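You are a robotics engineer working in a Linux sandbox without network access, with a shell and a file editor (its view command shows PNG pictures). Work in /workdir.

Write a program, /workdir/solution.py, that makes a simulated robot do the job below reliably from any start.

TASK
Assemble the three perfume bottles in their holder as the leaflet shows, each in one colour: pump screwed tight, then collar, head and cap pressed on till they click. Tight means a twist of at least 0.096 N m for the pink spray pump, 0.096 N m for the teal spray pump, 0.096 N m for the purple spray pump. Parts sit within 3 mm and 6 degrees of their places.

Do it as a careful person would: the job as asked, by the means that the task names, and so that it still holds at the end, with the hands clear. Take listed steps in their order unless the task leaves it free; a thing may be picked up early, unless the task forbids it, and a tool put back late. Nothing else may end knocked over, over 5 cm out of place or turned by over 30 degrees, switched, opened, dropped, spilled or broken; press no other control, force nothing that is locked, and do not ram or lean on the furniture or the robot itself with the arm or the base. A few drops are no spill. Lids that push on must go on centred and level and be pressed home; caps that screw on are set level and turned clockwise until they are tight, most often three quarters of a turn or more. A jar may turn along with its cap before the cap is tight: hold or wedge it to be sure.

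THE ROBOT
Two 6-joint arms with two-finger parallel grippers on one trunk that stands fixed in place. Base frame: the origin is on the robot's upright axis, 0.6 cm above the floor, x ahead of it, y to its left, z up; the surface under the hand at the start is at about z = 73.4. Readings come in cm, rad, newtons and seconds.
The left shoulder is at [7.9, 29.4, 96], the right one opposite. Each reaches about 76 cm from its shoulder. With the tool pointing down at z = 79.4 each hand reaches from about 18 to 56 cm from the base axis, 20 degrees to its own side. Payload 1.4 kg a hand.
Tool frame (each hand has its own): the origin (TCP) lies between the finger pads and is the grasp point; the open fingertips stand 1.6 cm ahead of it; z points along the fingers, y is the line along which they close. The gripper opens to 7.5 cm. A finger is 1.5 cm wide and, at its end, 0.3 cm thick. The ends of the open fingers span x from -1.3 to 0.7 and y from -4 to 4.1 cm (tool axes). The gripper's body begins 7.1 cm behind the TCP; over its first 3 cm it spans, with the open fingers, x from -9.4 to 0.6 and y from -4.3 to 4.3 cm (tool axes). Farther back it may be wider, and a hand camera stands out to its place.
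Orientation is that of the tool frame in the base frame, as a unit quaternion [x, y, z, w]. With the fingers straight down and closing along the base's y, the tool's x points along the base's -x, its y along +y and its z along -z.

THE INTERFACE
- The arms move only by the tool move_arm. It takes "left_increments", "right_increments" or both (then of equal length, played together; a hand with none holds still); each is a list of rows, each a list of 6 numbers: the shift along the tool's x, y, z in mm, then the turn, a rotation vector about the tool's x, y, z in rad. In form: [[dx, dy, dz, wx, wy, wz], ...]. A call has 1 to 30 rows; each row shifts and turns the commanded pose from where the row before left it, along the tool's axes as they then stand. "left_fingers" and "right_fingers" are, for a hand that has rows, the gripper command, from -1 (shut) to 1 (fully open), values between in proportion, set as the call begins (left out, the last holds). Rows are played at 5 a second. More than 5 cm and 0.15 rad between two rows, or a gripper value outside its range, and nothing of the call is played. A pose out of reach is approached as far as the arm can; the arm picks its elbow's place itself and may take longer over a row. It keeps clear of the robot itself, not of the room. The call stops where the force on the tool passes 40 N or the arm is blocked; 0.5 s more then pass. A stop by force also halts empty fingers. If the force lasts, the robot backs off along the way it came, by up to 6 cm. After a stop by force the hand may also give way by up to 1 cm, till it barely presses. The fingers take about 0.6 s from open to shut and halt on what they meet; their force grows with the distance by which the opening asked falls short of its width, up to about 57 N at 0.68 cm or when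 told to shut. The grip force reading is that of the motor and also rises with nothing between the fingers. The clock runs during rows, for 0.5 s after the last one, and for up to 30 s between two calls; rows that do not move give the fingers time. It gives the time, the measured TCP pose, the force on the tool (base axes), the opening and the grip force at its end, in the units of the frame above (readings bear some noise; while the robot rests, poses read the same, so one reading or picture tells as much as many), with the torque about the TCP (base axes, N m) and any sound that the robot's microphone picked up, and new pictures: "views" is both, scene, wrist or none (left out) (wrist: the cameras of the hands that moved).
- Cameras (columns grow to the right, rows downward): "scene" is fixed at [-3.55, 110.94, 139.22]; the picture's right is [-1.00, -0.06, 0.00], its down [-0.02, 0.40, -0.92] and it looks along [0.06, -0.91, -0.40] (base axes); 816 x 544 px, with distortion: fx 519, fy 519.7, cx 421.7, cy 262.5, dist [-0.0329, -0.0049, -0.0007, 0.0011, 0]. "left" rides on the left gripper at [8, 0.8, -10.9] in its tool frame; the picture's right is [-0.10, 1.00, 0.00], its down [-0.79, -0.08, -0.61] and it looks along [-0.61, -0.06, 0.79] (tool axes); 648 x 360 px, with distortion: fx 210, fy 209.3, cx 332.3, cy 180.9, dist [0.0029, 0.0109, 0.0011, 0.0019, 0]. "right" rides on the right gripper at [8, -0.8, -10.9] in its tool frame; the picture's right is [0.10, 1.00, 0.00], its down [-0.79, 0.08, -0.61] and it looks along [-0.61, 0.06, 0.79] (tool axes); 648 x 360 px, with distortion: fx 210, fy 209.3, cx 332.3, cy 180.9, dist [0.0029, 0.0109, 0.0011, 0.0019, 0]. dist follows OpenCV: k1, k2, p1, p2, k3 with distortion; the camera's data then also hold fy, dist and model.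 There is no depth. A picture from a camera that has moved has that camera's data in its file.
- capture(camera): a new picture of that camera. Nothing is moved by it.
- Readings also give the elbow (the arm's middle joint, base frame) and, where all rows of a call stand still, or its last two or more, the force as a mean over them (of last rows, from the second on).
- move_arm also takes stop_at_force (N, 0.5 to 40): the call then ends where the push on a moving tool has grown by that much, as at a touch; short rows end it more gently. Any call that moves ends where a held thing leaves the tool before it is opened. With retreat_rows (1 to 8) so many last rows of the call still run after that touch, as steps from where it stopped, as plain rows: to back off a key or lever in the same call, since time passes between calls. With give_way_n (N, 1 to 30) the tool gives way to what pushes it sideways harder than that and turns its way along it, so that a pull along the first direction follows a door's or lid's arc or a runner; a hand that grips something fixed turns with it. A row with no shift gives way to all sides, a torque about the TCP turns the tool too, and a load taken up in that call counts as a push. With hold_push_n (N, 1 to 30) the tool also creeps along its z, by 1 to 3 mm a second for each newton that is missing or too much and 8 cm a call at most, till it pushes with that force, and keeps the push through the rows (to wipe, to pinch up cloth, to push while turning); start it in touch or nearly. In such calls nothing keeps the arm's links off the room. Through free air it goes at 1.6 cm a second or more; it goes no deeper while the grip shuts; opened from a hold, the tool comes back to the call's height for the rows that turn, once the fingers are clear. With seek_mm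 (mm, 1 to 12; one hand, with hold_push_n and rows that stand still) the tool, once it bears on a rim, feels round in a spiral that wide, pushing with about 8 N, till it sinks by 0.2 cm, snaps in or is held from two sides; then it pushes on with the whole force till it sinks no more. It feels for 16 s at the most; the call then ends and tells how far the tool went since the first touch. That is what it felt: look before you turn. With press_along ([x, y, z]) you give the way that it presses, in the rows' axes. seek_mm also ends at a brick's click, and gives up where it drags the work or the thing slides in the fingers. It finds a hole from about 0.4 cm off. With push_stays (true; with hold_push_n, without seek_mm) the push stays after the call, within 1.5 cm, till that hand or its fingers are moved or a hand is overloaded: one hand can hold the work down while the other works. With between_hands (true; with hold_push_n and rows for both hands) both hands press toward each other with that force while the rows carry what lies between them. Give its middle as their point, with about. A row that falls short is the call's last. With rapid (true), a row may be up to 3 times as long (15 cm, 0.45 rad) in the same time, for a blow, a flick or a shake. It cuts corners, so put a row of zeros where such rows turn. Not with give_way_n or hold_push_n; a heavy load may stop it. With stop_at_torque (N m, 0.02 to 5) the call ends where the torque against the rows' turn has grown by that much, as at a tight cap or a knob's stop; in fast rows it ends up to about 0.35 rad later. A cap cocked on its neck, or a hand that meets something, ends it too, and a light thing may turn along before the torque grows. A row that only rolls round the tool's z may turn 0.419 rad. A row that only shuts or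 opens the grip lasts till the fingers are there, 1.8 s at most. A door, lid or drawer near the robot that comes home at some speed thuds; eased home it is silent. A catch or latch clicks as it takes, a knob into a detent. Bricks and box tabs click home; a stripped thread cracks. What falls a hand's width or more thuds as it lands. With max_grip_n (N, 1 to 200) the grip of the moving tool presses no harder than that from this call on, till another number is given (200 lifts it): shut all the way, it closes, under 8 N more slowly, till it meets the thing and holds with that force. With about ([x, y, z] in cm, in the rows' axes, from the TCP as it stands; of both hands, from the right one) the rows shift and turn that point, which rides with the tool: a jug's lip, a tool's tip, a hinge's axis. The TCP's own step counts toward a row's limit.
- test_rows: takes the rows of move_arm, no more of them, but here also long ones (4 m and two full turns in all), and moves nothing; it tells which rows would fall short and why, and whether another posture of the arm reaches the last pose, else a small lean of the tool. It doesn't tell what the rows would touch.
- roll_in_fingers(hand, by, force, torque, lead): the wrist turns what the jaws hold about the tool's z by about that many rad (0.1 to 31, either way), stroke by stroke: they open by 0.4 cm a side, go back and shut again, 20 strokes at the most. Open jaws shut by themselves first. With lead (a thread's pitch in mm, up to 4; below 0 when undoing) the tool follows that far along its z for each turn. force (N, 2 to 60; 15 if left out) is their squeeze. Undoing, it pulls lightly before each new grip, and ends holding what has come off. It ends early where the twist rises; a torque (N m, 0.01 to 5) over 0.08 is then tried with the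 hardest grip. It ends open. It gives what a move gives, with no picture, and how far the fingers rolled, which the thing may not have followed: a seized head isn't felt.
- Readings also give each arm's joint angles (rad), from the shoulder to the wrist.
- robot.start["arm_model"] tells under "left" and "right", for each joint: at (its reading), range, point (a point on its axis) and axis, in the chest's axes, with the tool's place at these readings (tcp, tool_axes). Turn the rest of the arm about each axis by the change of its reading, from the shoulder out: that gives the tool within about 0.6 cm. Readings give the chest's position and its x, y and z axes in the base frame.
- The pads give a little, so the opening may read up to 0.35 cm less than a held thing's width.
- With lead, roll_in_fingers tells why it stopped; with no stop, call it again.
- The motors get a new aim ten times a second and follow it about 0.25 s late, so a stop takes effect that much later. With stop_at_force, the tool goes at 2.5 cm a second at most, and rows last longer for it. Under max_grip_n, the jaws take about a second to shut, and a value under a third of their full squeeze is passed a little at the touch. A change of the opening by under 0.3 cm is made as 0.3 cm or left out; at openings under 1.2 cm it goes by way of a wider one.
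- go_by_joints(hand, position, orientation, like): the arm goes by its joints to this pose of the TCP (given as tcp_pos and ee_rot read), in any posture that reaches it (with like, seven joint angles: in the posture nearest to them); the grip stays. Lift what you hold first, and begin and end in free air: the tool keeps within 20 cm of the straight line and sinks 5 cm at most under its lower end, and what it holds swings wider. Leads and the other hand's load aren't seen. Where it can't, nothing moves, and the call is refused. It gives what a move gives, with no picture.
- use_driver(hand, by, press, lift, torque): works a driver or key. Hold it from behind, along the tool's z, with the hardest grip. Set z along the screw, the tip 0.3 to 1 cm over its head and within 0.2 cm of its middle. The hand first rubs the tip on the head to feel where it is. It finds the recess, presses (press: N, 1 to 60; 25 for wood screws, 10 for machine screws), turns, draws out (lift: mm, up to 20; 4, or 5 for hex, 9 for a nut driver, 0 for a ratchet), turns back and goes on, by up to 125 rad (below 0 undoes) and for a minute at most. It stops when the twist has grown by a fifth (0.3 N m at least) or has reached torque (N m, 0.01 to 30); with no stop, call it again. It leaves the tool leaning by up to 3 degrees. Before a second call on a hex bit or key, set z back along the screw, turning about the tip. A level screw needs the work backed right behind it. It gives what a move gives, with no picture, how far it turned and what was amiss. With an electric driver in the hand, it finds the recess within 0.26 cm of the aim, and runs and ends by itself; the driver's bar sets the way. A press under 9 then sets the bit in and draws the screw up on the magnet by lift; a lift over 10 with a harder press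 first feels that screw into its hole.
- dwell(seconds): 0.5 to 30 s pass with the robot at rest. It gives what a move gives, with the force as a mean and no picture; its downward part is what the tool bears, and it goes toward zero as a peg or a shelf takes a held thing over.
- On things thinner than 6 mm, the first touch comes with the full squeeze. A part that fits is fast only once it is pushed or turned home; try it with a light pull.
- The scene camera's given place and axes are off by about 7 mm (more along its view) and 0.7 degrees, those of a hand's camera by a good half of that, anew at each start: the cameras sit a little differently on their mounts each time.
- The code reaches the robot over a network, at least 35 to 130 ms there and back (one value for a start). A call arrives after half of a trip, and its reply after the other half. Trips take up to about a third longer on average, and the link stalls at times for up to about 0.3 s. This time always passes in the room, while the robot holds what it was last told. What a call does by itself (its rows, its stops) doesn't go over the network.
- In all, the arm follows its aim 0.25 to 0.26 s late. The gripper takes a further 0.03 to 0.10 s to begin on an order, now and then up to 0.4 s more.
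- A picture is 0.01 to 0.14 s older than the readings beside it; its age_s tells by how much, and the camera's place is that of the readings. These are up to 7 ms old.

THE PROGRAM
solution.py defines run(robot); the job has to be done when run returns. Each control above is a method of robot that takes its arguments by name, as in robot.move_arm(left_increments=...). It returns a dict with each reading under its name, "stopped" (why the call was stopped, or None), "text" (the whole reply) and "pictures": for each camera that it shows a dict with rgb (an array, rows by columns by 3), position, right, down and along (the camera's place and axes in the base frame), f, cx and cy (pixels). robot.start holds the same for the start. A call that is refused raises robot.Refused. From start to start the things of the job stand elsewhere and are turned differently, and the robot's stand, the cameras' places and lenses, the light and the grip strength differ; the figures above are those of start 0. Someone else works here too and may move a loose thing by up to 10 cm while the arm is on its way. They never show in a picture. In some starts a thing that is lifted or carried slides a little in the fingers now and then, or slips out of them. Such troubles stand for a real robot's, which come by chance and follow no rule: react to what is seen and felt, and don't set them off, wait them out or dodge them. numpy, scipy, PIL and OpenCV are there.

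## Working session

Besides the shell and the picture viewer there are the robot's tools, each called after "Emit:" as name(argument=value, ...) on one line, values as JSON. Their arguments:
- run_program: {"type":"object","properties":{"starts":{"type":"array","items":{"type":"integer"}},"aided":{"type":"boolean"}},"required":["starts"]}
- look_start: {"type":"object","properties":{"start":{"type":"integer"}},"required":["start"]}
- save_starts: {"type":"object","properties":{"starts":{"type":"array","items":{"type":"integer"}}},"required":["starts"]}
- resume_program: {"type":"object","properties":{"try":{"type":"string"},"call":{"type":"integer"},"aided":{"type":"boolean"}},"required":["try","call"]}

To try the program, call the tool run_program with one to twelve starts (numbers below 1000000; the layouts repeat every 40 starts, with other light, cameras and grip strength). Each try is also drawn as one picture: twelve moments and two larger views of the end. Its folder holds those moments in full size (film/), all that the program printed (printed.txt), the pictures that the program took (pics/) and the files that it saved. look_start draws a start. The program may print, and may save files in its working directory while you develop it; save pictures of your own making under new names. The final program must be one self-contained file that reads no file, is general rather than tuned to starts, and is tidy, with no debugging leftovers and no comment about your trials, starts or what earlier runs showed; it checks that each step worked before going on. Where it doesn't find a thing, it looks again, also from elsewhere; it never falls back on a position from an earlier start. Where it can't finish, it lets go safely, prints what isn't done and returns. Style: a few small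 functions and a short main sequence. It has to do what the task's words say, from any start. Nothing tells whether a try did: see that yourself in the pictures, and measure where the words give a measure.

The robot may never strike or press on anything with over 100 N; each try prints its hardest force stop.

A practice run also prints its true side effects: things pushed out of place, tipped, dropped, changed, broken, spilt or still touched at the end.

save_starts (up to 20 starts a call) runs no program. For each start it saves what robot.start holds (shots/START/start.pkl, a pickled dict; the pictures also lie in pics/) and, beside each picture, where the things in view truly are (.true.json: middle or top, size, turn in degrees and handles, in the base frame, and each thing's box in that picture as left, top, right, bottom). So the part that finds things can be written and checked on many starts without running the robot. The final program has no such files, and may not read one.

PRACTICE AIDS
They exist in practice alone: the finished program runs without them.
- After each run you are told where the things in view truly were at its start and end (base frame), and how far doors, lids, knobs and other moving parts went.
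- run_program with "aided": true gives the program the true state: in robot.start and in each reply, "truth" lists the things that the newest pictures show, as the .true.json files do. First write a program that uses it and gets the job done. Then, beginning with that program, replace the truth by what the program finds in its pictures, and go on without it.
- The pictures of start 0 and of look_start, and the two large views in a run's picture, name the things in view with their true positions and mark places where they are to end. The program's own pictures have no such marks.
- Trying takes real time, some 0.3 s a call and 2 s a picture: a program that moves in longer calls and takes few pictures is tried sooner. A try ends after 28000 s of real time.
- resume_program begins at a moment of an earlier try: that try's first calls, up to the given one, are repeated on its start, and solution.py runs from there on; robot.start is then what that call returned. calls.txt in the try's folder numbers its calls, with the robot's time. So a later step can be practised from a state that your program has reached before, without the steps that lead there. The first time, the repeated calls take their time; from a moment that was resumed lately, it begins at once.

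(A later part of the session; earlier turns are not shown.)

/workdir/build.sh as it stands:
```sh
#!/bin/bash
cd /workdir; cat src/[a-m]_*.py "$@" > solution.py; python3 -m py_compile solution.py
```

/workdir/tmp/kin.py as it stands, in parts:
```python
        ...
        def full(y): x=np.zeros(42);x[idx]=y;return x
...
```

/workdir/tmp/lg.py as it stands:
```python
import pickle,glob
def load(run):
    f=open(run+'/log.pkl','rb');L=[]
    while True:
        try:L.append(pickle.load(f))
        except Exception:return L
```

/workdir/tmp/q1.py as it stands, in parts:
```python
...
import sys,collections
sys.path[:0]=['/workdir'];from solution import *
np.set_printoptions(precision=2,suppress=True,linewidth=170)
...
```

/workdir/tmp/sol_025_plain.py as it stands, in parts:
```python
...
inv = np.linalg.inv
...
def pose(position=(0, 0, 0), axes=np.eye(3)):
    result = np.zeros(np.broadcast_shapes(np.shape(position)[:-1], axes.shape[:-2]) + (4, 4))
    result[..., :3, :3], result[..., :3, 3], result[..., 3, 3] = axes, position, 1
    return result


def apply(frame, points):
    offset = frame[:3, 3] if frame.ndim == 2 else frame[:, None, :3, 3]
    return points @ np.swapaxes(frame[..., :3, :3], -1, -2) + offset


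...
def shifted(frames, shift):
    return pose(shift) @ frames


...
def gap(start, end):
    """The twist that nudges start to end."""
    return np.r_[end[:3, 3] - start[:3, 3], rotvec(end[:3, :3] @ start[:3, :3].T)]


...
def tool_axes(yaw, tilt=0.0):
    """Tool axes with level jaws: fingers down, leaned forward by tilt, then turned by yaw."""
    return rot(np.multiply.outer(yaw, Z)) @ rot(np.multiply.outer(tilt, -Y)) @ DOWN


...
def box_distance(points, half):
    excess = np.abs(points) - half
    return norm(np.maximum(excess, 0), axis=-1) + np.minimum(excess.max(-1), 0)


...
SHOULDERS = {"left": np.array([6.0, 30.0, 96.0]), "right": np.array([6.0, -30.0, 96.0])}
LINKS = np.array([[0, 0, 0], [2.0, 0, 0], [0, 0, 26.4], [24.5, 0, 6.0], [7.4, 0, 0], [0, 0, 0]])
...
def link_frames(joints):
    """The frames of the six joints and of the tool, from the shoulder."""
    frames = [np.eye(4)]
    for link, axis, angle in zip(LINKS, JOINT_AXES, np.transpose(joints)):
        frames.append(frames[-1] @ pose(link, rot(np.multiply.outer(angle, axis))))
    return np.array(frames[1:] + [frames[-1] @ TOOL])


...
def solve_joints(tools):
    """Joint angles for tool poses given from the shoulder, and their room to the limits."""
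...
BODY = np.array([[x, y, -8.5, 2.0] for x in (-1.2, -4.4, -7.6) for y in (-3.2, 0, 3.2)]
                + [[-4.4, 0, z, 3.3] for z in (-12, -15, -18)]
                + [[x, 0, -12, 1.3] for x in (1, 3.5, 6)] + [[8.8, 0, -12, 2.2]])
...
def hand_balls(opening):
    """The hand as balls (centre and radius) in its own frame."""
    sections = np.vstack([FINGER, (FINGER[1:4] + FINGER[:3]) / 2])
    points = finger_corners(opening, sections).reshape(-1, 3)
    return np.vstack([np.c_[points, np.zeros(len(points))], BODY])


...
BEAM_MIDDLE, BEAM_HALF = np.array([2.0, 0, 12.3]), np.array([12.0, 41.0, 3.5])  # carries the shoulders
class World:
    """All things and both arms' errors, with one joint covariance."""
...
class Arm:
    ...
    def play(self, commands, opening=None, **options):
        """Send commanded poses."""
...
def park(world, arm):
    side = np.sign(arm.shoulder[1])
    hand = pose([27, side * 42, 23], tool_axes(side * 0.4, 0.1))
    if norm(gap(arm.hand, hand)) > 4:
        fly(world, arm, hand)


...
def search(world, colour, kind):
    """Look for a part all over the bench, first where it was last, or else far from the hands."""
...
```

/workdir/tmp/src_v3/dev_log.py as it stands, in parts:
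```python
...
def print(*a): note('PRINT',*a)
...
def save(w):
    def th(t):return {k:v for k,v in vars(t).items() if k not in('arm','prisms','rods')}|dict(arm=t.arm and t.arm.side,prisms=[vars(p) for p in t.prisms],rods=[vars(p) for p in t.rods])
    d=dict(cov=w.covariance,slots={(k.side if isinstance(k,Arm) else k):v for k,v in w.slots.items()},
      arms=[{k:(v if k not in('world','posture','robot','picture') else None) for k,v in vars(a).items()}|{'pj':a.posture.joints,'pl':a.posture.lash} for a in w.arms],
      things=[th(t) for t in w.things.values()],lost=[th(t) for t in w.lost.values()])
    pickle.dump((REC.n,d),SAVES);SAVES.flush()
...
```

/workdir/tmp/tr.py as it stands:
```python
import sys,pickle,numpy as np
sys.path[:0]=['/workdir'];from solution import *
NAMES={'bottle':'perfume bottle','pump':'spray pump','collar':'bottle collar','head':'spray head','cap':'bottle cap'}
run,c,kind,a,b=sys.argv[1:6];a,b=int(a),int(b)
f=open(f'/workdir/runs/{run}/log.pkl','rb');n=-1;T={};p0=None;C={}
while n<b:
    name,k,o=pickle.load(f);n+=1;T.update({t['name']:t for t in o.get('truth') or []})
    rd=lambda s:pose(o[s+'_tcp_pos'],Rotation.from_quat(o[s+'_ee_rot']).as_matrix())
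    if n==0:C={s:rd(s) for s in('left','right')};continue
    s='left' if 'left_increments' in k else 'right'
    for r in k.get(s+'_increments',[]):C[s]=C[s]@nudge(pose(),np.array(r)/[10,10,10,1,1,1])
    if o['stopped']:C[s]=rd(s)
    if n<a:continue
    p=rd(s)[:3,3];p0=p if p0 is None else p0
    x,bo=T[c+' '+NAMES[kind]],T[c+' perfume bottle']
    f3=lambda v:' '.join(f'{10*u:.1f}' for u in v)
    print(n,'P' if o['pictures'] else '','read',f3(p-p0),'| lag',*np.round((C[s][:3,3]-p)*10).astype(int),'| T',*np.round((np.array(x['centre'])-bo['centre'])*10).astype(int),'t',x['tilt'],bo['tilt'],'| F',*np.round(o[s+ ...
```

```bash
cd /workdir/tmp && cat > q2.py <<'E'
import sys,pickle,re
sys.path[:0]=['/workdir'];from solution import *
np.set_printoptions(precision=1,suppress=True,linewidth=170)
out=pickle.load(open('/workdir/runs/026_start25/map.pkl','rb'))
B=[]
for s,J,P,t in out:
    if s=='left':continue
    m=re.search(r'short: row ([\d, ]+)',t)
    rows=[int(x) for x in m[1].replace(',',' ').split()] if m else [31]
    k=[r for r in rows if r>1][0]-1
    if k==1 or k>=28:continue
    B.append((J[k]+J[k-1])/2)
B+=[np.array([1.24,.74,-.01,.92,-.37,-1.03]),np.array([1.19,0.8,-0.2,1.2,-0.05,-0.09]),np.array([1.17,.73,-.25,1.32,-.05,-.09])]
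B=np.array(B);np.save('B.npy',B)
for j in B:
    F=shifted(link_frames(j),SHOULDERS['right'])
    d=lambda P:box_distance(P-[2,0,86.3],BEAM_HALF)
    hb=hand_balls(7.5);D=d(apply(F[6],hb[:,:3]))-hb[:,3];n=len(hb)-len(BODY)
    print(np.round(j,2).tolist(),'fing %.1f body %.1f motor %.1f cam %.1f'%(D[:n].min(),D[n:n+9].min(),D[n+9:n+12].min(),D[n+12:].min()),'w4 %.1f w3 %.1f'%(d(F[4,:3,3]),d(F[3,:3,3])),'axis',d(apply(F[6],np.array([[-4.4,0,z] for z in (-16,-12,-8,-4,0)]))),'tcp %.1f'%d(F[6,:3,3]))
E
python q2.py
```

```text
[0.99, 0.3, 0.5, 0.77, 0.0, 0.0] fing 1.3 body 3.4 motor 7.7 cam 4.1 w4 14.1 w3 20.3 axis [13.6 11.   9.5  9.2  9.2] tcp 6.8
[1.14, 0.5, 0.1, 0.97, 0.0, 0.0] fing 1.1 body 4.3 motor 8.4 cam 6.6 w4 15.4 w3 22.0 axis [14.9 11.7  9.3  8.2  8.2] tcp 6.3
[0.99, 0.5, 0.5, 0.57, 0.0, 0.0] fing 2.3 body 3.8 motor 6.9 cam 0.7 w4 11.2 w3 15.8 axis [11.  10.2 10.2 10.3 11.4] tcp 9.3
[1.2, 0.7, -0.2, 1.07, 0.0, 0.0] fing 1.0 body 3.8 motor 7.9 cam 6.3 w4 14.8 w3 21.4 axis [14.3 11.2  8.8  7.9  7.9] tcp 6.3
[1.11, 0.7, 0.1, 0.77, 0.0, 0.0] fing 2.4 body 3.8 motor 6.9 cam 2.1 w4 11.6 w3 16.5 axis [11.3 10.2 10.1 10.1 10.9] tcp 9.1
[0.99, 0.7, 0.5, 0.37, 0.0, 0.0] fing 5.0 body 4.7 motor 7.2 cam 1.0 w4 10.5 w3 12.0 axis [10.5 10.5 11.  12.8 15.4] tcp 13.9
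[1.23, 0.9, -0.5, 1.17, 0.0, 0.0] fing 0.7 body 3.1 motor 7.2 cam 5.3 w4 13.8 w3 20.3 axis [13.3 10.5  8.5  8.1  8.1] tcp 6.6
[1.17, 0.9, -0.2, 0.87, 0.0, 0.0] fing 2.3 body 3.7 motor 6.6 cam 2.5 w4 10.7 w3 15.1 axis [10.4  9.9  9.9 10.  11.4] tcp 9.9
[1.17, 0.9, 0.1, 0.57, 0.0, 0.0] fing 4.8 body 3.2 motor 4.9 cam 0.8 w4 8.2 w3 9.7 axis [ 8.2  8.2  9.  11.3 14.4] tcp 13.4
[1.11, 0.9, 0.5, 0.17, 0.0, 0.0] fing 10.5 body 7.4 motor 3.4 cam 3.4 w4 6.8 w3 6.7 axis [ 6.9  8.7 11.7 15.1 18.8] tcp 18.2
[1.26, 1.1, -0.9, 1.37, 0.0, 0.0] fing 0.7 body 3.2 motor 7.3 cam 5.8 w4 14.1 w3 20.7 axis [13.6 10.6  8.4  7.8  7.8] tcp 6.4
[1.2, 1.1, -0.5, 0.97, 0.0, 0.0] fing 2.6 body 3.9 motor 6.7 cam 3.0 w4 10.2 w3 13.7 axis [10.1 10.  10.  10.7 12.7] tcp 11.4
[1.23, 1.1, -0.2, 0.67, 0.0, 0.0] fing 7.3 body 4.7 motor 4.1 cam 1.5 w4 7.4 w3 7.9 axis [ 7.4  7.8  9.7 12.7 16.1] tcp 15.5
[1.2, 1.1, 0.1, 0.37, 0.0, 0.0] fing 12.5 body 9.3 motor 3.6 cam 5.5 w4 7.3 w3 6.7 axis [ 7.6 10.1 13.3 16.9 20.6] tcp 20.2
[1.08, 1.1, 0.5, -0.03, 0.0, 0.0] fing 16.5 body 13.2 motor 5.3 cam 9.3 w4 9.6 w3 6.7 axis [10.  13.3 16.9 20.6 24.4] tcp 24.0
[1.23, 1.3, -0.9, 1.17, 0.0, 0.0] fing 2.4 body 3.6 motor 6.4 cam 3.1 w4 9.9 w3 13.4 axis [ 9.8  9.7  9.7 10.5 12.5] tcp 11.3
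[1.29, 1.3, -0.5, 0.77, 0.0, 0.0] fing 10.2 body 6.8 motor 2.5 cam 3.4 w4 5.8 w3 5.8 axis [ 5.9  7.7 10.8 14.4 18.1] tcp 17.8
[1.23, 1.3, -0.2, 0.47, 0.0, 0.0] fing 15.9 body 12.7 motor 5.1 cam 9.0 w4 9.3 w3 6.9 axis [ 9.7 12.9 16.4 20.1 23.9] tcp 23.5
[1.17, 1.3, 0.1, 0.17, 0.0, 0.0] fing 19.9 body 16.6 motor 7.9 cam 12.8 w4 12.3 w3 7.4 axis [12.8 16.4 20.1 23.9 27.7] tcp 27.4
[1.35, 0.75, -0.1, 0.35, -0.4, -1.5] fing 1.6 body 1.1 motor 4.1 cam 10.5 w4 9.6 w3 15.6 axis [ 9.2  7.4  7.3  8.8 10.7] tcp 14.4
[1.35, 0.75, -0.1, 0.35, -0.4, 0.0] fing 1.1 body 1.2 motor 4.1 cam 0.1 w4 9.6 w3 15.6 axis [ 9.2  7.4  7.3  8.8 10.7] tcp 9.9
[1.35, 0.75, -0.1, 0.35, -0.4, 1.5] fing 2.1 body 1.4 motor 4.1 cam -1.4 w4 9.6 w3 15.6 axis [ 9.2  7.4  7.3  8.8 10.7] tcp 6.9
[1.26, 0.75, -0.1, 0.35, 0.4, -1.5] fing -0.8 body 0.6 motor 4.7 cam 9.9 w4 11.4 w3 16.4 axis [10.9  8.   5.4  3.9  3.1] tcp 7.1
[1.17, 0.75, -0.1, 0.35, 0.4, 0.0] fing 1.4 body 3.7 motor 8.1 cam 3.3 w4 14.1 w3 17.9 axis [13.7 11.4  9.6  8.6  7.9] tcp 6.5
[1.17, 0.75, -0.1, 0.35, 0.4, 1.5] fing 1.9 body 3.8 motor 8.1 cam 7.0 w4 14.1 w3 17.9 axis [13.7 11.4  9.6  8.6  7.9] tcp 3.7
[1.29, 0.75, -0.1, 0.92, -0.4, -1.5] fing 1.4 body 1.3 motor 3.7 cam 10.8 w4 9.1 w3 16.0 axis [ 8.7  7.   7.4  8.9 10.4] tcp 14.2
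[1.26, 0.75, -0.1, 0.92, -0.4, 0.0] fing 2.0 body 2.6 motor 4.8 cam 2.6 w4 9.7 w3 16.4 axis [ 9.4  8.1  8.6 10.1 11.6] tcp 10.2
[1.29, 0.75, -0.1, 0.92, -0.4, 1.5] fing 1.8 body 1.6 motor 3.7 cam -3.5 w4 9.1 w3 16.0 axis [ 8.7  7.   7.4  8.9 10.4] tcp 6.7
[1.14, 0.75, -0.1, 0.92, 0.4, -1.5] fing -0.2 body 1.8 motor 6.1 cam 11.7 w4 13.0 w3 18.5 axis [12.5  9.4  7.2  5.8  4.4] tcp 8.1
[1.02, 0.75, -0.1, 0.92, 0.4, 0.0] fing 3.0 body 6.1 motor 10.5 cam 5.1 w4 16.8 w3 21.4 axis [16.4 13.8 11.9 10.6  9.3] tcp 6.9
[1.02, 0.75, -0.1, 0.92, 0.4, 1.5] fing 2.8 body 6.1 motor 10.5 cam 7.1 w4 16.8 w3 21.4 axis [16.4 13.8 11.9 10.6  9.3] tcp 5.7
[1.32, 0.75, -0.1, 1.35, -0.4, -1.5] fing -0.4 body -0.4 motor 2.6 cam 9.6 w4 9.0 w3 15.7 axis [8.5 5.9 4.8 5.7 6.8] tcp 10.8
[1.26, 0.75, -0.1, 1.35, -0.4, 0.0] fing 0.2 body 1.4 motor 4.1 cam 6.9 w4 9.8 w3 16.4 axis [9.4 7.4 6.8 7.6 8.6] tcp 7.4
[1.29, 0.75, -0.1, 1.35, -0.4, 1.5] fing 0.5 body 0.6 motor 3.3 cam -1.6 w4 9.3 w3 16.0 axis [8.9 6.6 5.8 6.6 7.7] tcp 3.5
[1.08, 0.75, -0.1, 1.35, 0.4, -1.5] fing 1.8 body 3.3 motor 6.6 cam 11.5 w4 14.1 w3 19.9 axis [13.5  9.9  6.7  4.4  2.3] tcp 5.4
[1.08, 0.75, -0.1, 1.35, 0.4, 0.0] fing -3.3 body 3.4 motor 6.6 cam 8.2 w4 14.1 w3 19.9 axis [13.5  9.9  6.7  4.4  2.3] tcp 0.4
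[0.99, 0.75, -0.1, 1.35, 0.4, 1.5] fing -1.0 body 5.5 motor 9.3 cam 8.0 w4 16.6 w3 22.1 axis [16.1 12.6  9.6  7.4  5.2] tcp 2.1
[1.24, 0.74, -0.01, 0.92, -0.37, -1.03] fing 1.1 body 1.8 motor 4.0 cam 9.6 w4 8.5 w3 14.9 axis [ 8.2  7.3  8.2  9.5 10.9] tcp 13.4
[1.19, 0.8, -0.2, 1.2, -0.05, -0.09] fing 0.2 body 1.9 motor 5.4 cam 6.0 w4 11.6 w3 17.9 axis [11.2  8.7  7.6  7.5  7.3] tcp 6.1
[1.17, 0.73, -0.25, 1.32, -0.05, -0.09] fing 1.7 body 4.9 motor 8.4 cam 9.9 w4 15.3 w3 21.9 axis [14.8 11.7  9.2  8.   7.8] tcp 6.5
```

```bash
cd /workdir && cat > tmp/dev_map.py <<'E'

import re,pickle
def run(robot):
    w=World(robot);out=[]
    rng=np.random.default_rng(0)
    for a in w.arms: park(w,a)
    a=w.arms[1]
    for opening in (7.5,3.0):
        a.play([a.command]*3,opening=opening)
        n=0
        while n<150:
            y,z=rng.uniform(-40,22),rng.uniform(75,91)
            R=tool_axes(rng.uniform(-2,3),rng.uniform(-.65,.8))
            P=pose(np.array([[x,y,z] for x in np.arange(34,10.5,-.8)]),R)
            J,room=solve_joints(shifted(P,-a.shoulder))
            ok=room>.03
            if ok.sum()<12: continue
            i=np.flatnonzero(ok)
            if i[-1]-i[0]+1!=len(i) or P[i[-1],0,3]>20: continue
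            P,J=P[i],J[i];cur=a.reading;rows=[]
            for q in P:
                rows.append((gap(pose(),inv(cur)@q)*[10,10,10,1,1,1]).tolist());cur=q
            try:t=robot.test_rows(**{a.side+'_increments':rows})['text']
            except robot.Refused as e:t='REFUSED '+str(e)
            out.append((opening,J,P,t));n+=1
    pickle.dump(out,open('map.pkl','wb'))
E
./build.sh tmp/dev_map.py
```

```text
(no output)
```

Emit:
run_program(starts=[25], aided=true)

```text
start 25: the program ran to its end; ended at 50 s after 304 calls; force stops 0; side effects: none; picture: runs/027_start25/film.png
truly, at the start (base frame, cm): pink perfume bottle middle [19.1, 26.3, 76.6], turned -90.0 degrees; teal perfume bottle middle [25.6, 8.1, 76.6], turned 164.0 degrees; purple perfume bottle middle [20.8, -0.2, 76.6], turned 72.0 degrees; pink spray pump middle [40.8, 15.5, 76.7], turned -36.0 degrees; pink bottle collar middle [34.5, -12.9, 74.4], turned -121.0 degrees; pink spray head middle [33.1, 27.6, 74.2], turned -52.0 degrees; pink bottle cap middle [27.1, 39.3, 75.3], turned -77.0 degrees; teal spray pump middle [45.7, 18.4, 74.6], turned -165.0 degrees; teal bottle collar middle [46.5, 6.2, 74.4], turned -104.0 degrees; teal spray head middle [38.9, 34.2, 74.2], turned -63.0 degrees; teal bottle cap middle [40.4, 28.1, 75.3], turned 105.0 degrees; purple spray pump middle [27.3, 18.2, 74.6], turned -71.0 degrees; purple bottle collar middle [51.5, -10.6, 74.4], turned 34.0 degrees; purple spray head middle [32.2, 16.3, 74.2], turned -102.0 degrees; purple bottle cap middle [24.0, 45.2, 75.3], turned -152.0 degrees; pink gift box lid flap middle [24.3, 55.7, 73.7], turned to 0.0 degrees (shut 90.0, open 0.0)
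truly, at the end (base frame, cm): pink perfume bottle middle [19.1, 26.3, 76.6], turned -90.0 degrees; teal perfume bottle middle [25.6, 8.1, 76.6], turned 164.0 degrees; purple perfume bottle middle [20.8, -0.2, 76.6], turned 72.0 degrees; pink spray pump middle [40.8, 15.5, 76.7], turned -36.0 degrees; pink bottle collar middle [34.5, -12.9, 74.4], turned -121.0 degrees; pink spray head middle [33.1, 27.6, 74.2], turned -52.0 degrees; pink bottle cap middle [27.1, 39.3, 75.3], turned -77.0 degrees; teal spray pump middle [45.7, 18.4, 74.6], turned -165.0 degrees; teal bottle collar middle [46.5, 6.2, 74.4], turned -104.0 degrees; teal spray head middle [38.9, 34.2, 74.2], turned -63.0 degrees; teal bottle cap middle [40.4, 28.1, 75.3], turned 105.0 degrees; purple spray pump middle [27.3, 18.2, 74.6], turned -71.0 degrees; purple bottle collar middle [51.5, -10.6, 74.4], turned 34.0 degrees; purple spray head middle [32.2, 16.3, 74.2], turned -102.0 degrees; purple bottle cap middle [24.0, 45.2, 75.3], turned -152.0 degrees; pink gift box lid flap middle [24.3, 55.7, 73.7], turned to 0.0 degrees (shut 90.0, open 0.0)
truly, parts that move: pink gift box lid flap turns from 90 (shut) to 0 (open) degrees: 0 at the start, 0 to 0 on the way, 0 at the end
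```

```bash
cd /workdir && ./build.sh && cd tmp && cat > q3.py <<'E'
import sys,pickle,re
sys.path[:0]=['/workdir'];from solution import *
from scipy.optimize import least_squares
np.set_printoptions(precision=2,suppress=True,linewidth=170)
out=pickle.load(open('/workdir/runs/027_start25/map.pkl','rb'))
B=list(np.load('B.npy'));FREE=[];OP=[7.5]*len(B);c=collections.Counter()
for op,J,P,t in out:
    m=re.search(r'short: row ([\d, ]+) \(row \d+: ([^;]*)',t)
    c[m and (m[2],m[1].startswith('1,'))]+=1
    if not m: FREE+=list(J);continue
    rows=[int(x) for x in m[1].replace(',',' ').split()]
    if 'body' not in m[2] or rows[0]==1: continue
    k=rows[0]-1;B.append((J[k]+J[k-1])/2);OP.append(op);FREE+=list(J[:k-1])
print(c)
B=np.array(B);FREE=np.array(FREE);OP=np.array(OP)
FB=shifted(link_frames(B),SHOULDERS['right']);FF=shifted(link_frames(FREE),SHOULDERS['right'])
pickle.dump((B,FREE,OP),open('B2.pkl','wb'))
def dist(p,F,n):
    x1,zc,hz=p[:3]
    d=lambda P:box_distance(P-[0,0,zc],np.array([x1,41,hz]))
    S=p[5:].reshape(n,3)
    D=[d(apply(F[6],np.array([[s[0],0,s[1]]]))[:,0])-s[2] for s in S]
    return np.min(D+[d(F[4,:,:3,3])-p[3],d(F[3,:,:3,3])-p[4]],axis=0)
rng=np.random.default_rng(0)
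for n in (1,2,3):
    best=None
    for it in range(12):
        p0=np.r_[12,86,3,7,6,np.c_[rng.uniform(-5,2,n),rng.uniform(-14,0,n),rng.uniform(5,9,n)].ravel()]
        r=least_squares(lambda p:np.r_[dist(p,FB,n),np.minimum(dist(p,FF[:,::3],n),0)],p0,loss='soft_l1',f_scale=.3)
        if not best or r.cost<best.cost:best=r
    d=dist(best.x,FB,n);print(n,best.x,best.cost,np.percentile(d,[0,5,25,50,75,95,100]),dist(best.x,FF,n).min())
E
export OMP_NUM_THREADS=1; python q3.py
```

```text
Counter({("the arm would meet the robot's body", False): 237, None: 45, ('joint 6 at its end (1 is at the shoulder)', True): 15, ("the arm would meet the robot's body", True): 2, ('the arm would meet the other arm', False): 1})
1 [22.55 85.74  7.51  0.92 -1.76 -1.33 -4.5  -1.78] 95.48686414323028 [-4.46 -2.25 -0.71  0.17  1.17  3.52  5.89] -4.4570656038329
2 [ 22.17  85.62   6.77   0.09  -1.3   -1.53  -4.17  -1.34   6.37 -12.65  -3.16] 76.79230183401162 [-2.95 -1.92 -0.61  0.11  0.97  3.18  5.31] -2.763375560698212
3 [ 22.19  84.44   6.88  -7.14  -1.48   5.91 -11.95  -2.68  -1.39  -3.15  -1.56  -5.54  -8.28  -0.58] 60.033240477287606 [-2.6  -1.59 -0.48  0.02  0.75  3.09  5.85] -1.9257682653423964
```

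```bash
cd /workdir/tmp && cat > q4.py <<'E'
import sys,pickle,re
sys.path[:0]=['/workdir'];from solution import *
np.set_printoptions(precision=1,suppress=True,linewidth=170)
B,FREE,OP=pickle.load(open('B2.pkl','rb'))
FB=shifted(link_frames(B),SHOULDERS['right'])
im=np.full((620,1400,3),255,np.uint8)
for i in range(len(B)):
    hb=hand_balls(OP[i]);P=apply(FB[6,i],hb[:,:3]);P=np.vstack([P,FB[3:5,i,:3,3]]);r=np.r_[hb[:,3],4.3,4.3]
    D=box_distance(P-[2,0,86.3],BEAM_HALF)-r;k=D.argmin();n=len(hb)-len(BODY)
    col=(0,0,255) if k<n else (0,160,0) if k<n+12 else (255,0,0) if k<len(hb) else (0,0,0)
    cv2.circle(im,(int(P[k,1]*10+450),int(400-D[k]*40)),3,col,-1 if OP[i]>5 else 1)
    cv2.circle(im,(int((P[k,2]-70)*18+800),int(400-D[k]*40)),3,col,-1 if OP[i]>5 else 1)
for d in range(-4,9,2):cv2.line(im,(0,400-d*40),(1400,400-d*40),(200,200,200));cv2.putText(im,str(d),(0,400-d*40),0,.5,0)
for y in range(-40,31,10):cv2.putText(im,str(y),(y*10+445,610),0,.5,0)
for z in range(70,101,5):cv2.putText(im,str(z),((z-70)*18+795,610),0,.5,0)
cv2.imwrite('a.png',im)
E
python q4.py
```

```text
(no output)
```

View /workdir/tmp/a.png

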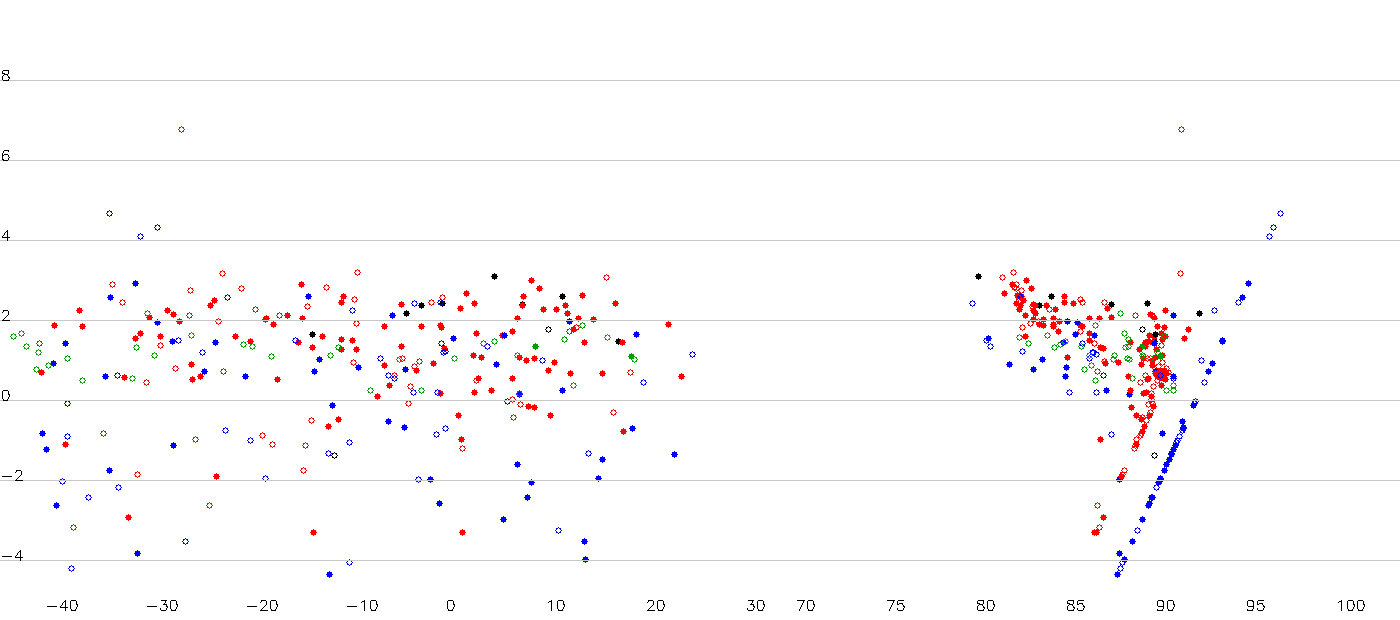

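```bash
cd /workdir/tmp && cat > q4.py <<'E'
import sys,pickle,re
sys.path[:0]=['/workdir'];from solution import *
from scipy.optimize import least_squares
np.set_printoptions(precision=2,suppress=True,linewidth=170)
B,FREE,OP=pickle.load(open('B2.pkl','rb'))
FB=shifted(link_frames(B),SHOULDERS['right'])
P=np.array([np.vstack([apply(FB[6,i],hand_balls(OP[i])[:,:3]),apply(FB[4,i],6.5*Z),apply(FB[2,i],np.linspace(LINKS[3],[6,0,6],4))]) for i in range(len(B))]);r=np.r_[hand_balls(1)[:,3],[4.3]*5]
f=lambda p:(box_distance(P-[0,0,p[1]],np.array([p[0],41,p[2]]))-r-p[3])
res=least_squares(lambda p:f(p).min(1),[14,84,3,2],loss='soft_l1',f_scale=.3)
d=f(res.x).min(1);k=f(res.x).argmin(1);print(res.x,np.percentile(d,[0,5,25,50,75,90,95,100]))
for i in np.argsort(-d)[:22]:print(round(d[i],1),B[i],k[i],P[i,k[i]],FB[6,i,:3,3],'cam',P[i,len(hand_balls(1))-1])
print(len(hand_balls(1)))
E
python q4.py
```

```text
[17.18 82.96  4.75 -1.19] [-1.8  -1.14 -0.3  -0.    0.31  0.76  2.3   7.59]
7.6 [-0.12 -0.4   0.97  0.65 -0.05  0.14] 123 [ 13.65 -29.28  96.31] [ 25.6  -32.62  88.09] cam [ 13.65 -29.28  96.31]
7.4 [ 0.11 -0.49  0.99  0.61  0.08 -0.17] 123 [ 13.74 -30.94  96.09] [ 26.4  -27.1   89.28] cam [ 13.74 -30.94  96.09]
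6.4 [-0.41 -0.37  0.95  0.67  0.03 -0.09] 17 [ 22.09 -39.68  89.5 ] [ 24.   -37.78  88.01] cam [ 12.5  -34.02  96.67]
5.8 [ 0.62 -0.47  1.03  0.54 -0.17  0.32] 123 [ 11.01 -22.28  94.57] [ 24.   -18.79  88.19] cam [ 11.01 -22.28  94.57]
5.3 [-0.18 -0.32  1.04  0.62  0.06 -0.24] 77 [ 21.21 -27.87  88.62] [ 23.2  -33.19  85.  ] cam [ 11.82 -33.99  94.56]
5.3 [ 0.06 -0.35  0.91  0.86  0.03 -0.18] 65 [ 21.29 -27.6   88.19] [ 22.4  -29.34  88.5 ] cam [ 12.1  -31.92  98.93]
4.8 [ 0.27 -0.58  1.11  0.46 -0.06  0.09] 123 [ 12.68 -27.2   93.48] [ 26.4  -24.89  88.21] cam [ 12.68 -27.2   93.48]
3.4 [ 0.19 -0.69  1.15  0.96 -0.44 -1.93] 91 [ 18.55 -39.4   89.48] [ 22.4  -37.86  90.8 ] cam [ 23.58 -39.95 105.48]
3.4 [-0.24 -0.4   1.08  0.55 -0.14  0.37] 23 [ 19.12 -38.31  88.83] [ 24.   -35.13  85.45] cam [ 13.88 -27.73  93.47]
3.1 [ 0.19 -0.94  1.11  0.89  0.39 -0.59] 59 [ 18.16 -21.77  89.29] [ 19.2  -23.27  90.93] cam [ 10.29 -34.33  95.38]
2.6 [ 1.78 -0.08  0.78  1.17 -0.31 -0.79] 1 [ 13.31 -12.16  89.14] [ 11.2  -15.56  90.87] cam [ 13.8  -17.06 105.45]
2.5 [ 0.64 -0.82  1.24  0.6  -0.45  0.62] 123 [  8.03 -22.42  91.24] [ 22.4  -23.92  87.67] cam [  8.03 -22.42  91.24]
2.4 [-0.01 -0.51  0.97  1.22 -0.12 -0.86] 1 [ 15.94 -36.32  88.87] [ 14.4  -35.43  90.58] cam [ 10.02 -40.55 103.84]
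2.3 [-0.54 -0.46  1.05  1.21  0.38  1.02] 0 [ 15.3  -24.93  88.87] [ 16.8  -25.12  90.6 ] cam [ 16.86 -22.34 105.21]
2.3 [ 0.4  -0.84  1.04  1.12 -0.32  0.88] 5 [ 16.04 -29.1   88.81] [ 16.8  -27.51  90.52] cam [  5.69 -21.17  98.13]
2.2 [ 0.35 -0.54  0.94  1.17  0.05 -1.65] 58 [ 16.79 -30.66  88.76] [ 20.   -28.65  90.41] cam [ 23.93 -37.15 101.98]
1.8 [-0.7  -0.07  0.95  1.16  0.46  0.72] 0 [ 14.63 -27.14  88.34] [ 18.4  -27.47  90.01] cam [ 18.41 -27.62 104.89]
1.6 [-0.72 -0.98  1.2   1.07  0.69 -1.15] 95 [ 17.59 -29.25  87.82] [ 18.39 -30.92  88.92] cam [  5.78 -38.24  91.9 ]
1.5 [ 1.13 -0.54  0.97  0.83  0.1  -0.29] 59 [ 11.06 -14.67  88.03] [ 12.8  -14.9   89.75] cam [ 11.16 -26.96  98.32]
1.5 [-1.01  0.2   0.83  0.91  0.45  0.84] 19 [ 17.31 -41.29  86.39] [ 22.4  -37.03  85.5 ] cam [ 22.71 -36.21 100.36]
1.5 [-0.16 -1.01  1.31  0.58  0.41 -0.45] 123 [  9.92 -34.09  90.23] [ 23.2  -27.77  87.94] cam [  9.92 -34.09  90.23]
1.2 [ 1.05  0.71  0.17  0.43  0.59 -1.12] 79 [14.94 10.47 87.71] [22.4  11.   77.77] cam [31.42 -0.   82.15]
124
```

```bash
cd /workdir && for s in 26 27; do echo == $s; d=$(ls -d runs/025_start$s*); cat $d/notes.txt | grep -v "low {" | awk '!(/reach$/ && prev ~ /reach$/) {print} {prev=$0}' | sed -n 1,52p | cut -c1-130; done; echo == 28;  grep -E "PRINT|SEARCH|NONE|found|END" runs/025_start28/notes.txt | cut -c1-130 | head -50
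```

```text
== 26
[42] ADVANCE pink bottle [33.62 22.5   3.12] up 1.00 cpu 19
[42]   plan pink bottle 6.9 left seat lean 6 rel 6 w 4.16
[57]   picked 4.17 20.7 [-0.08 -0.02 -0.1  -0.   -0.01 -0.  ]
[92]   lower -0.2 -0.1 0.2 T [41.1, 5.7, 77.3] tilt 2
[99] ADVANCE teal bottle [48.57 25.93  3.12] up 1.00 cpu 22
[99]   plan teal bottle 6.7 left seat lean 12 rel 12 w 4.16
[117]   picked 4.17 21.6 [-0.09 -0.03  0.08 -0.   -0.02 -0.  ]
[157]   lower 0.4 -0.3 -0.1 T [39.6, -2.7, 77.4] tilt 2
[164] ADVANCE purple bottle [31.8   4.44  3.14] up 1.00 cpu 24
[164]   plan purple bottle 6.8 right seat lean 6 rel 6 w 4.16
[180]   picked 4.17 21.7 [-0.05  0.03  0.08 -0.   -0.02 -0.  ]
[215]   lower 0.6 -0.4 -0.5 T [38.1, -11.1, 77.3] tilt 2
[222] ADVANCE pink pump [ 20.86 -11.51   1.1 ] up -0.03 cpu 27
[222]   plan pink pump 4.7 right seat lean 36 rel -54 w 2.06
[225]   ! {} reach
[239]   picked 2.03 21.4 [-0.05  0.    0.14 -0.    0.    0.  ]
[265]   lower 0.2 -0.5 39.6 T [-0.1  0.1] top 12.4 yaw 150.0 tilt 0 btilt 0
[304]   lower 0.8 -0.1 -2.9 T [0.  0.1] top 8.3 yaw 150.0 tilt 1 btilt 1
[311] ADVANCE pink pump [40.57  5.13  7.09] up 1.00 cpu 30
[311]   strokes left 16 12
[368] PRINT Trying again, since the pink pump doesn't get tight.
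[370] ADVANCE pink pump [40.86  5.37  6.54] up 1.00 cpu 33
[370]   plan pink pump 6.9 left seat lean 7 rel 12 w 2.06
[388]   picked 2.03 21.2 [ 0.09  0.    0.1   0.   -0.    0.01]
[392] PRINT Trying again, since the pink pump has shifted in the jaws.
[394] PRINT Trying again, since there is no place for the pink pump.
[395] PRINT Trying again, since there is no place for the pink pump.
[396] PRINT Trying again, since there is no place for the pink pump.
[397] PRINT Trying again, since there is no place for the pink pump.
[398] PRINT Trying again, since there is no place for the pink pump.
[399] PRINT Trying again, since there is no place for the pink pump.
[400] PRINT Trying again, since there is no place for the pink pump.
[401] PRINT Trying again, since there is no place for the pink pump.
[402] PRINT Trying again, since there is no place for the pink pump.
[403] PRINT Trying again, since there is no place for the pink pump.
[404] PRINT Trying again, since there is no place for the pink pump.
[405] PRINT Trying again, since there is no place for the pink pump.
[406] PRINT Trying again, since there is no place for the pink pump.
[407] PRINT Trying again, since there is no place for the pink pump.
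[408] PRINT Trying again, since there is no place for the pink pump.
[409] PRINT Trying again, since there is no place for the pink pump.
[410] PRINT Trying again, since there is no place for the pink pump.
[411] PRINT Trying again, since there is no place for the pink pump.
[412] PRINT Trying again, since there is no place for the pink pump.
[413] PRINT Trying again, since there is no place for the pink pump.
[414] PRINT Trying again, since there is no place for the pink pump.
[415] PRINT Trying again, since there is no place for the pink pump.
[416] PRINT Trying again, since there is no place for the pink pump.
[417] PRINT Trying again, since there is no place for the pink pump.
[418] PRINT Trying again, since there is no place for the pink pump.
[419] PRINT Trying again, since there is no place for the pink pump.
[420] PRINT Trying again, since there is no place for the pink pump.
== 27
[42]   found pink pump 0 [0.   0.   0.75] 1.0
[42] SEARCH pink pump
[47]   found pink pump 0 [0.   0.   0.75] 1.0
[51]   found pink pump 0.41 [50.07 -6.88  1.05] -0.6
[56] ADVANCE pink bottle [ 58.63 -14.65   3.11] up 1.00 cpu 21
[56]   plan pink bottle 6.4 right seat lean 30 rel 30 w 3.36
[71]   picked 3.38 24.5 [-0.43  0.02  0.13  0.   -0.19  0.  ]
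[71] PRINT Trying again, since the pink bottle can't be set down as it is held.
[93]   lower 0.9 1.4 3.0 T [32.2, 8.8, 77.3] tilt 10
[100] ADVANCE pink bottle [31.29  8.59  2.92] up 1.00 cpu 23
[100]   plan pink bottle 6.4 left seat lean 24 rel 24 w 4.16
[116]   picked 4.16 25.2 [ 0.06 -0.01 -0.01 -0.   -0.06  0.  ]
[159]   lower 1.8 0.0 1.8 T [51.6, 2.8, 77.7] tilt 5
[166] ADVANCE teal bottle [57.55 14.86  3.14] up 1.00 cpu 26
[166]   plan pink pump 5.1 right [31.45  8.37  1.1 ] lean -22 rel 108 w 0.3
[183]   picked 0.0 33.8 [-0.08  0.    0.02 -0.    0.    0.  ]
[209]   lower -0.1 -0.5 -4.9 T [ 0.5 -6.8] top 3.5 yaw -56.0 tilt 103 btilt 0
[216] ADVANCE teal bottle [57.54 14.87  3.14] up 1.00 cpu 32
[216]   plan teal bottle 6.1 left seat lean 30 rel 30 w 4.16
[234]   picked 4.16 24.9 [-0.1  -0.02 -0.06 -0.   -0.11 -0.  ]
[234] PRINT Trying again, since the teal bottle can't be set down as it is held.
[260]   lower 1.2 -0.5 1.1 T [32.1, 8.5, 77.1] tilt 7
[267] ADVANCE teal bottle [31.44  8.42  2.94] up 1.00 cpu 35
[267]   plan teal bottle 6.7 right seat lean 12 rel 12 w 4.16
[289]   picked 4.16 25.3 [-0.27  0.03  0.08  0.   -0.08 -0.01]
[317]   lower 0.9 0.6 21.4 T [50.2, -5.6, 79.9] tilt 2
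[340]   lower -0.2 -0.2 20.0 T [50.3, -5.6, 79.9] tilt 2
[370]   lower 0.2 0.5 19.9 T [50.2, -5.6, 79.9] tilt 2
[393]   lower 0.1 0.4 19.4 T [50.2, -5.4, 79.9] tilt 3
[423]   lower 0.0 0.2 18.9 T [50.3, -5.5, 79.9] tilt 3
[449]   lower 1.5 -0.6 18.4 T [50.7, -5.8, 79.8] tilt 5
[476]   lower -0.3 0.2 18.9 T [50.6, -5.7, 79.8] tilt 3
[501]   lower -0.7 0.1 19.6 T [50.6, -5.7, 79.9] tilt 3
[530]   lower -0.0 0.1 20.0 T [50.7, -5.7, 79.9] tilt 4
[560]   lower 0.8 1.0 19.8 T [50.7, -5.7, 79.9] tilt 3
[588]   lower -0.5 -0.4 18.8 T [50.7, -5.7, 79.9] tilt 4
[619]   lower -0.6 -0.2 18.6 T [50.6, -5.7, 79.9] tilt 3
[650]   lower 0.4 -0.1 16.9 T [50.8, -5.7, 79.9] tilt 6
[677]   lower -0.9 -0.0 18.7 T [50.5, -5.7, 79.9] tilt 5
[678] PRINT Trying again, since the teal bottle doesn't go home.
[705]   lower 0.4 0.3 0.3 T [32.1, 8.8, 77.0] tilt 2
[712] SEARCH pink pump
[718]   found pink pump 0.39 [49.75 -5.49  1.7 ] -0.1
[724]   found pink pump 0.59 [50.93 -5.54  1.05] 0.4
[724] ADVANCE purple bottle [37.63  2.78  3.14] up 1.00 cpu 43
[724]   plan purple pump NONE
[724]   plan pink head 6.9 right [ 28.54 -13.42   0.15] lean 0 rel 0 w 1.36
[746]   picked 1.32 22.1 [ 0.02  0.01 -0.01  0.    0.   -0.  ]
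[771]   lower -0.3 -0.1 -3.9 T [-22.2 -16. ] top 0.8 yaw -166.0 tilt 1 btilt 0
[778] ADVANCE purple bottle [37.63  2.78  3.14] up 1.00 cpu 55
[778]   plan purple pump NONE
[778] PRINT Trying again, since there is no room for the jaws.
== 28
[202] PRINT Trying again, since the teal bottle can't be set down as it is held.
[255] PRINT Trying again, since the teal bottle can't be set down as it is held.
[362] PRINT Trying again, since the teal bottle can't be set down as it is held.
[742] PRINT Trying again, since the teal pump isn't where it was.
[744] SEARCH teal pump
[748]   found teal pump 0.64 [ 34.51 -16.67   1.05] 0.2
[888] SEARCH purple pump
[894]   found purple pump 0.3 [61.81  9.13  1.7 ] -0.3
[900]   found purple pump 0.35 [61.81  9.23  1.7 ] 0.3
[905]   found purple pump 0.33 [61.51  9.66  1.7 ] 0.3
[910]   found purple pump 0.33 [61.95  9.47  1.7 ] 0.7
[915]   found purple pump 0.31 [62.26  9.66  1.7 ] 0.7
[920]   found purple pump 0.47 [ 68.79 -25.05   1.05] 0.0
[1140] SEARCH purple pump
[1146]   found purple pump 0.33 [61.97  9.23  1.7 ] 0.3
[1152]   found purple pump 0.33 [61.88  9.39  1.7 ] -0.3
[1157]   found purple pump 0.36 [61.84  9.5   1.7 ] 0.3
[1162]   found purple pump 0.28 [61.93  9.62  1.7 ] 0.7
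[1167]   found purple pump 0.29 [62.16  9.78  1.7 ] 0.3
[1172]   found purple pump 0.47 [ 67.55 -24.74   1.05] -0.0
[1446]   plan pink collar NONE
[1494]   plan pink collar NONE
[1494] PRINT Trying again, since there is no room for the jaws.
[1494]   plan pink collar NONE
[1494] PRINT Trying again, since there is no room for the jaws.
[1637]   plan pink collar NONE
[1637] PRINT Trying again, since there is no room for the jaws.
[1637]   plan pink collar NONE
[1637] PRINT Trying again, since there is no room for the jaws.
[1637]   plan pink collar NONE
[1637] PRINT Trying again, since there is no room for the jaws.
[1637]   plan pink collar NONE
[1637] PRINT Trying again, since there is no room for the jaws.
[1637]   plan pink collar NONE
[1637] PRINT Trying again, since there is no room for the jaws.
[1637]   plan pink collar NONE
[1637] PRINT Trying again, since there is no room for the jaws.
[1637]   plan pink collar NONE
[1637] PRINT Trying again, since there is no room for the jaws.
[1637]   plan pink collar NONE
[1637] PRINT Trying again, since there is no room for the jaws.
[1637]   plan pink collar NONE
[1637] PRINT Trying again, since there is no room for the jaws.
[1642] PRINT Not done: pink collar, pink head, teal head, purple head, pink cap, teal cap, purple cap
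[1642] END cpu 117
```

```bash
cd /workdir/tmp && python tr.py 025_start27 pink bottle 66 95; python show.py 025_start27 m 67 69 71 73 75 77
```

```text
66  read 0.0 0.0 0.0 | lag -1 0 -3 | T 0 0 0 t 0 0 | F -8 -1 1 
67 P read -0.6 0.4 0.2 | lag 0 -1 -3 | T 0 0 0 t 0 0 | F -2 0 0 
68  read 0.2 0.4 0.7 | lag -1 -1 -3 | T 0 0 0 t 0 0 | F 3 0 2 
69 P read 0.3 0.4 0.7 | lag -1 -1 -3 | T 0 0 0 t 0 0 | F 2 0 3 
70  read -3.2 0.0 74.6 | lag 6 0 13 | T 0 0 0 t 2 2 | F -7 -2 -2 
71 P read -3.0 -0.9 74.9 | lag 5 1 12 | T 0 0 0 t 2 2 | F 0 0 -1 
72  read -1.9 -0.8 114.8 | lag 4 1 12 | T 0 0 0 t 2 2 | F -4 -1 -3 
73 P read -2.0 -0.7 115.0 | lag 4 1 12 | T 0 0 0 t 2 2 | F 0 1 -2 
74  read -281.2 238.7 81.3 | lag 2 2 6 | T 0 0 0 t 12 12 | F 3 5 0 
75 P read -281.4 238.7 80.9 | lag 2 2 6 | T 0 0 0 t 12 12 | F 1 2 -1 
76  read -280.0 242.4 15.4 | lag 1 2 1 | T 0 0 0 t 10 10 | F 0 1 0 
77 P read -279.8 242.3 15.6 | lag 1 3 1 | T 0 0 0 t 10 10 | F 0 1 0 
78  read -280.5 242.6 13.8 | lag 1 3 1 | T 0 0 0 t 11 11 | F 0 -1 0 
79  read -280.0 243.4 12.6 | lag 0 2 1 | T 0 0 0 t 10 10 | F 0 0 -2 
80  read -280.8 242.4 9.7 | lag 1 2 2 | T 0 0 0 t 10 10 | F 0 0 0 
81  read -280.5 241.9 8.9 | lag 0 3 1 | T 0 0 0 t 10 10 | F -4 -6 0 
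82  read -281.6 242.4 7.0 | lag 1 3 2 | T 0 0 0 t 10 10 | F 0 -1 0 
83  read -281.9 242.2 4.9 | lag 2 3 2 | T 0 0 0 t 10 10 | F -1 -2 -1 
84  read -281.6 242.0 3.4 | lag 2 4 2 | T 0 0 0 t 11 11 | F -1 -2 -1 
85  read -281.5 242.5 2.5 | lag 2 3 1 | T 0 0 0 t 10 10 | F -3 -5 -1 
86  read -281.3 242.3 2.1 | lag 2 4 0 | T 0 0 0 t 10 10 | F -2 -3 -1 
87  read -281.2 242.3 2.0 | lag 2 3 -1 | T 0 0 0 t 10 10 | F -1 -2 1 
88  read -280.5 242.4 1.6 | lag 2 3 -2 | T 0 0 0 t 11 11 | F -2 -3 0 
89  read -279.6 242.2 2.1 | lag 1 3 -4 | T 0 0 0 t 11 11 | F 2 2 3 
90  read -279.2 244.0 1.5 | lag 0 1 -5 | T 0 0 0 t 10 10 | F -1 -4 4 
91  read -279.5 244.3 1.7 | lag 0 0 -7 | T 0 0 0 t 10 10 | F -1 0 3 
92  read -280.4 244.3 1.9 | lag 0 -1 -8 | T 0 0 0 t 10 10 | F 2 4 4 
93  read -279.6 243.7 1.6 | lag -1 -1 -10 | T 0 0 0 t 10 10 | F 1 2 5 
94  read -280.1 244.0 2.0 | lag 2 2 0 | T 0 0 0 t 10 10 | F -2 -3 0 
95  read -278.7 246.3 2.7 | lag 0 0 0 | T 0 0 0 t 0 0 | F -1 0 1 
```

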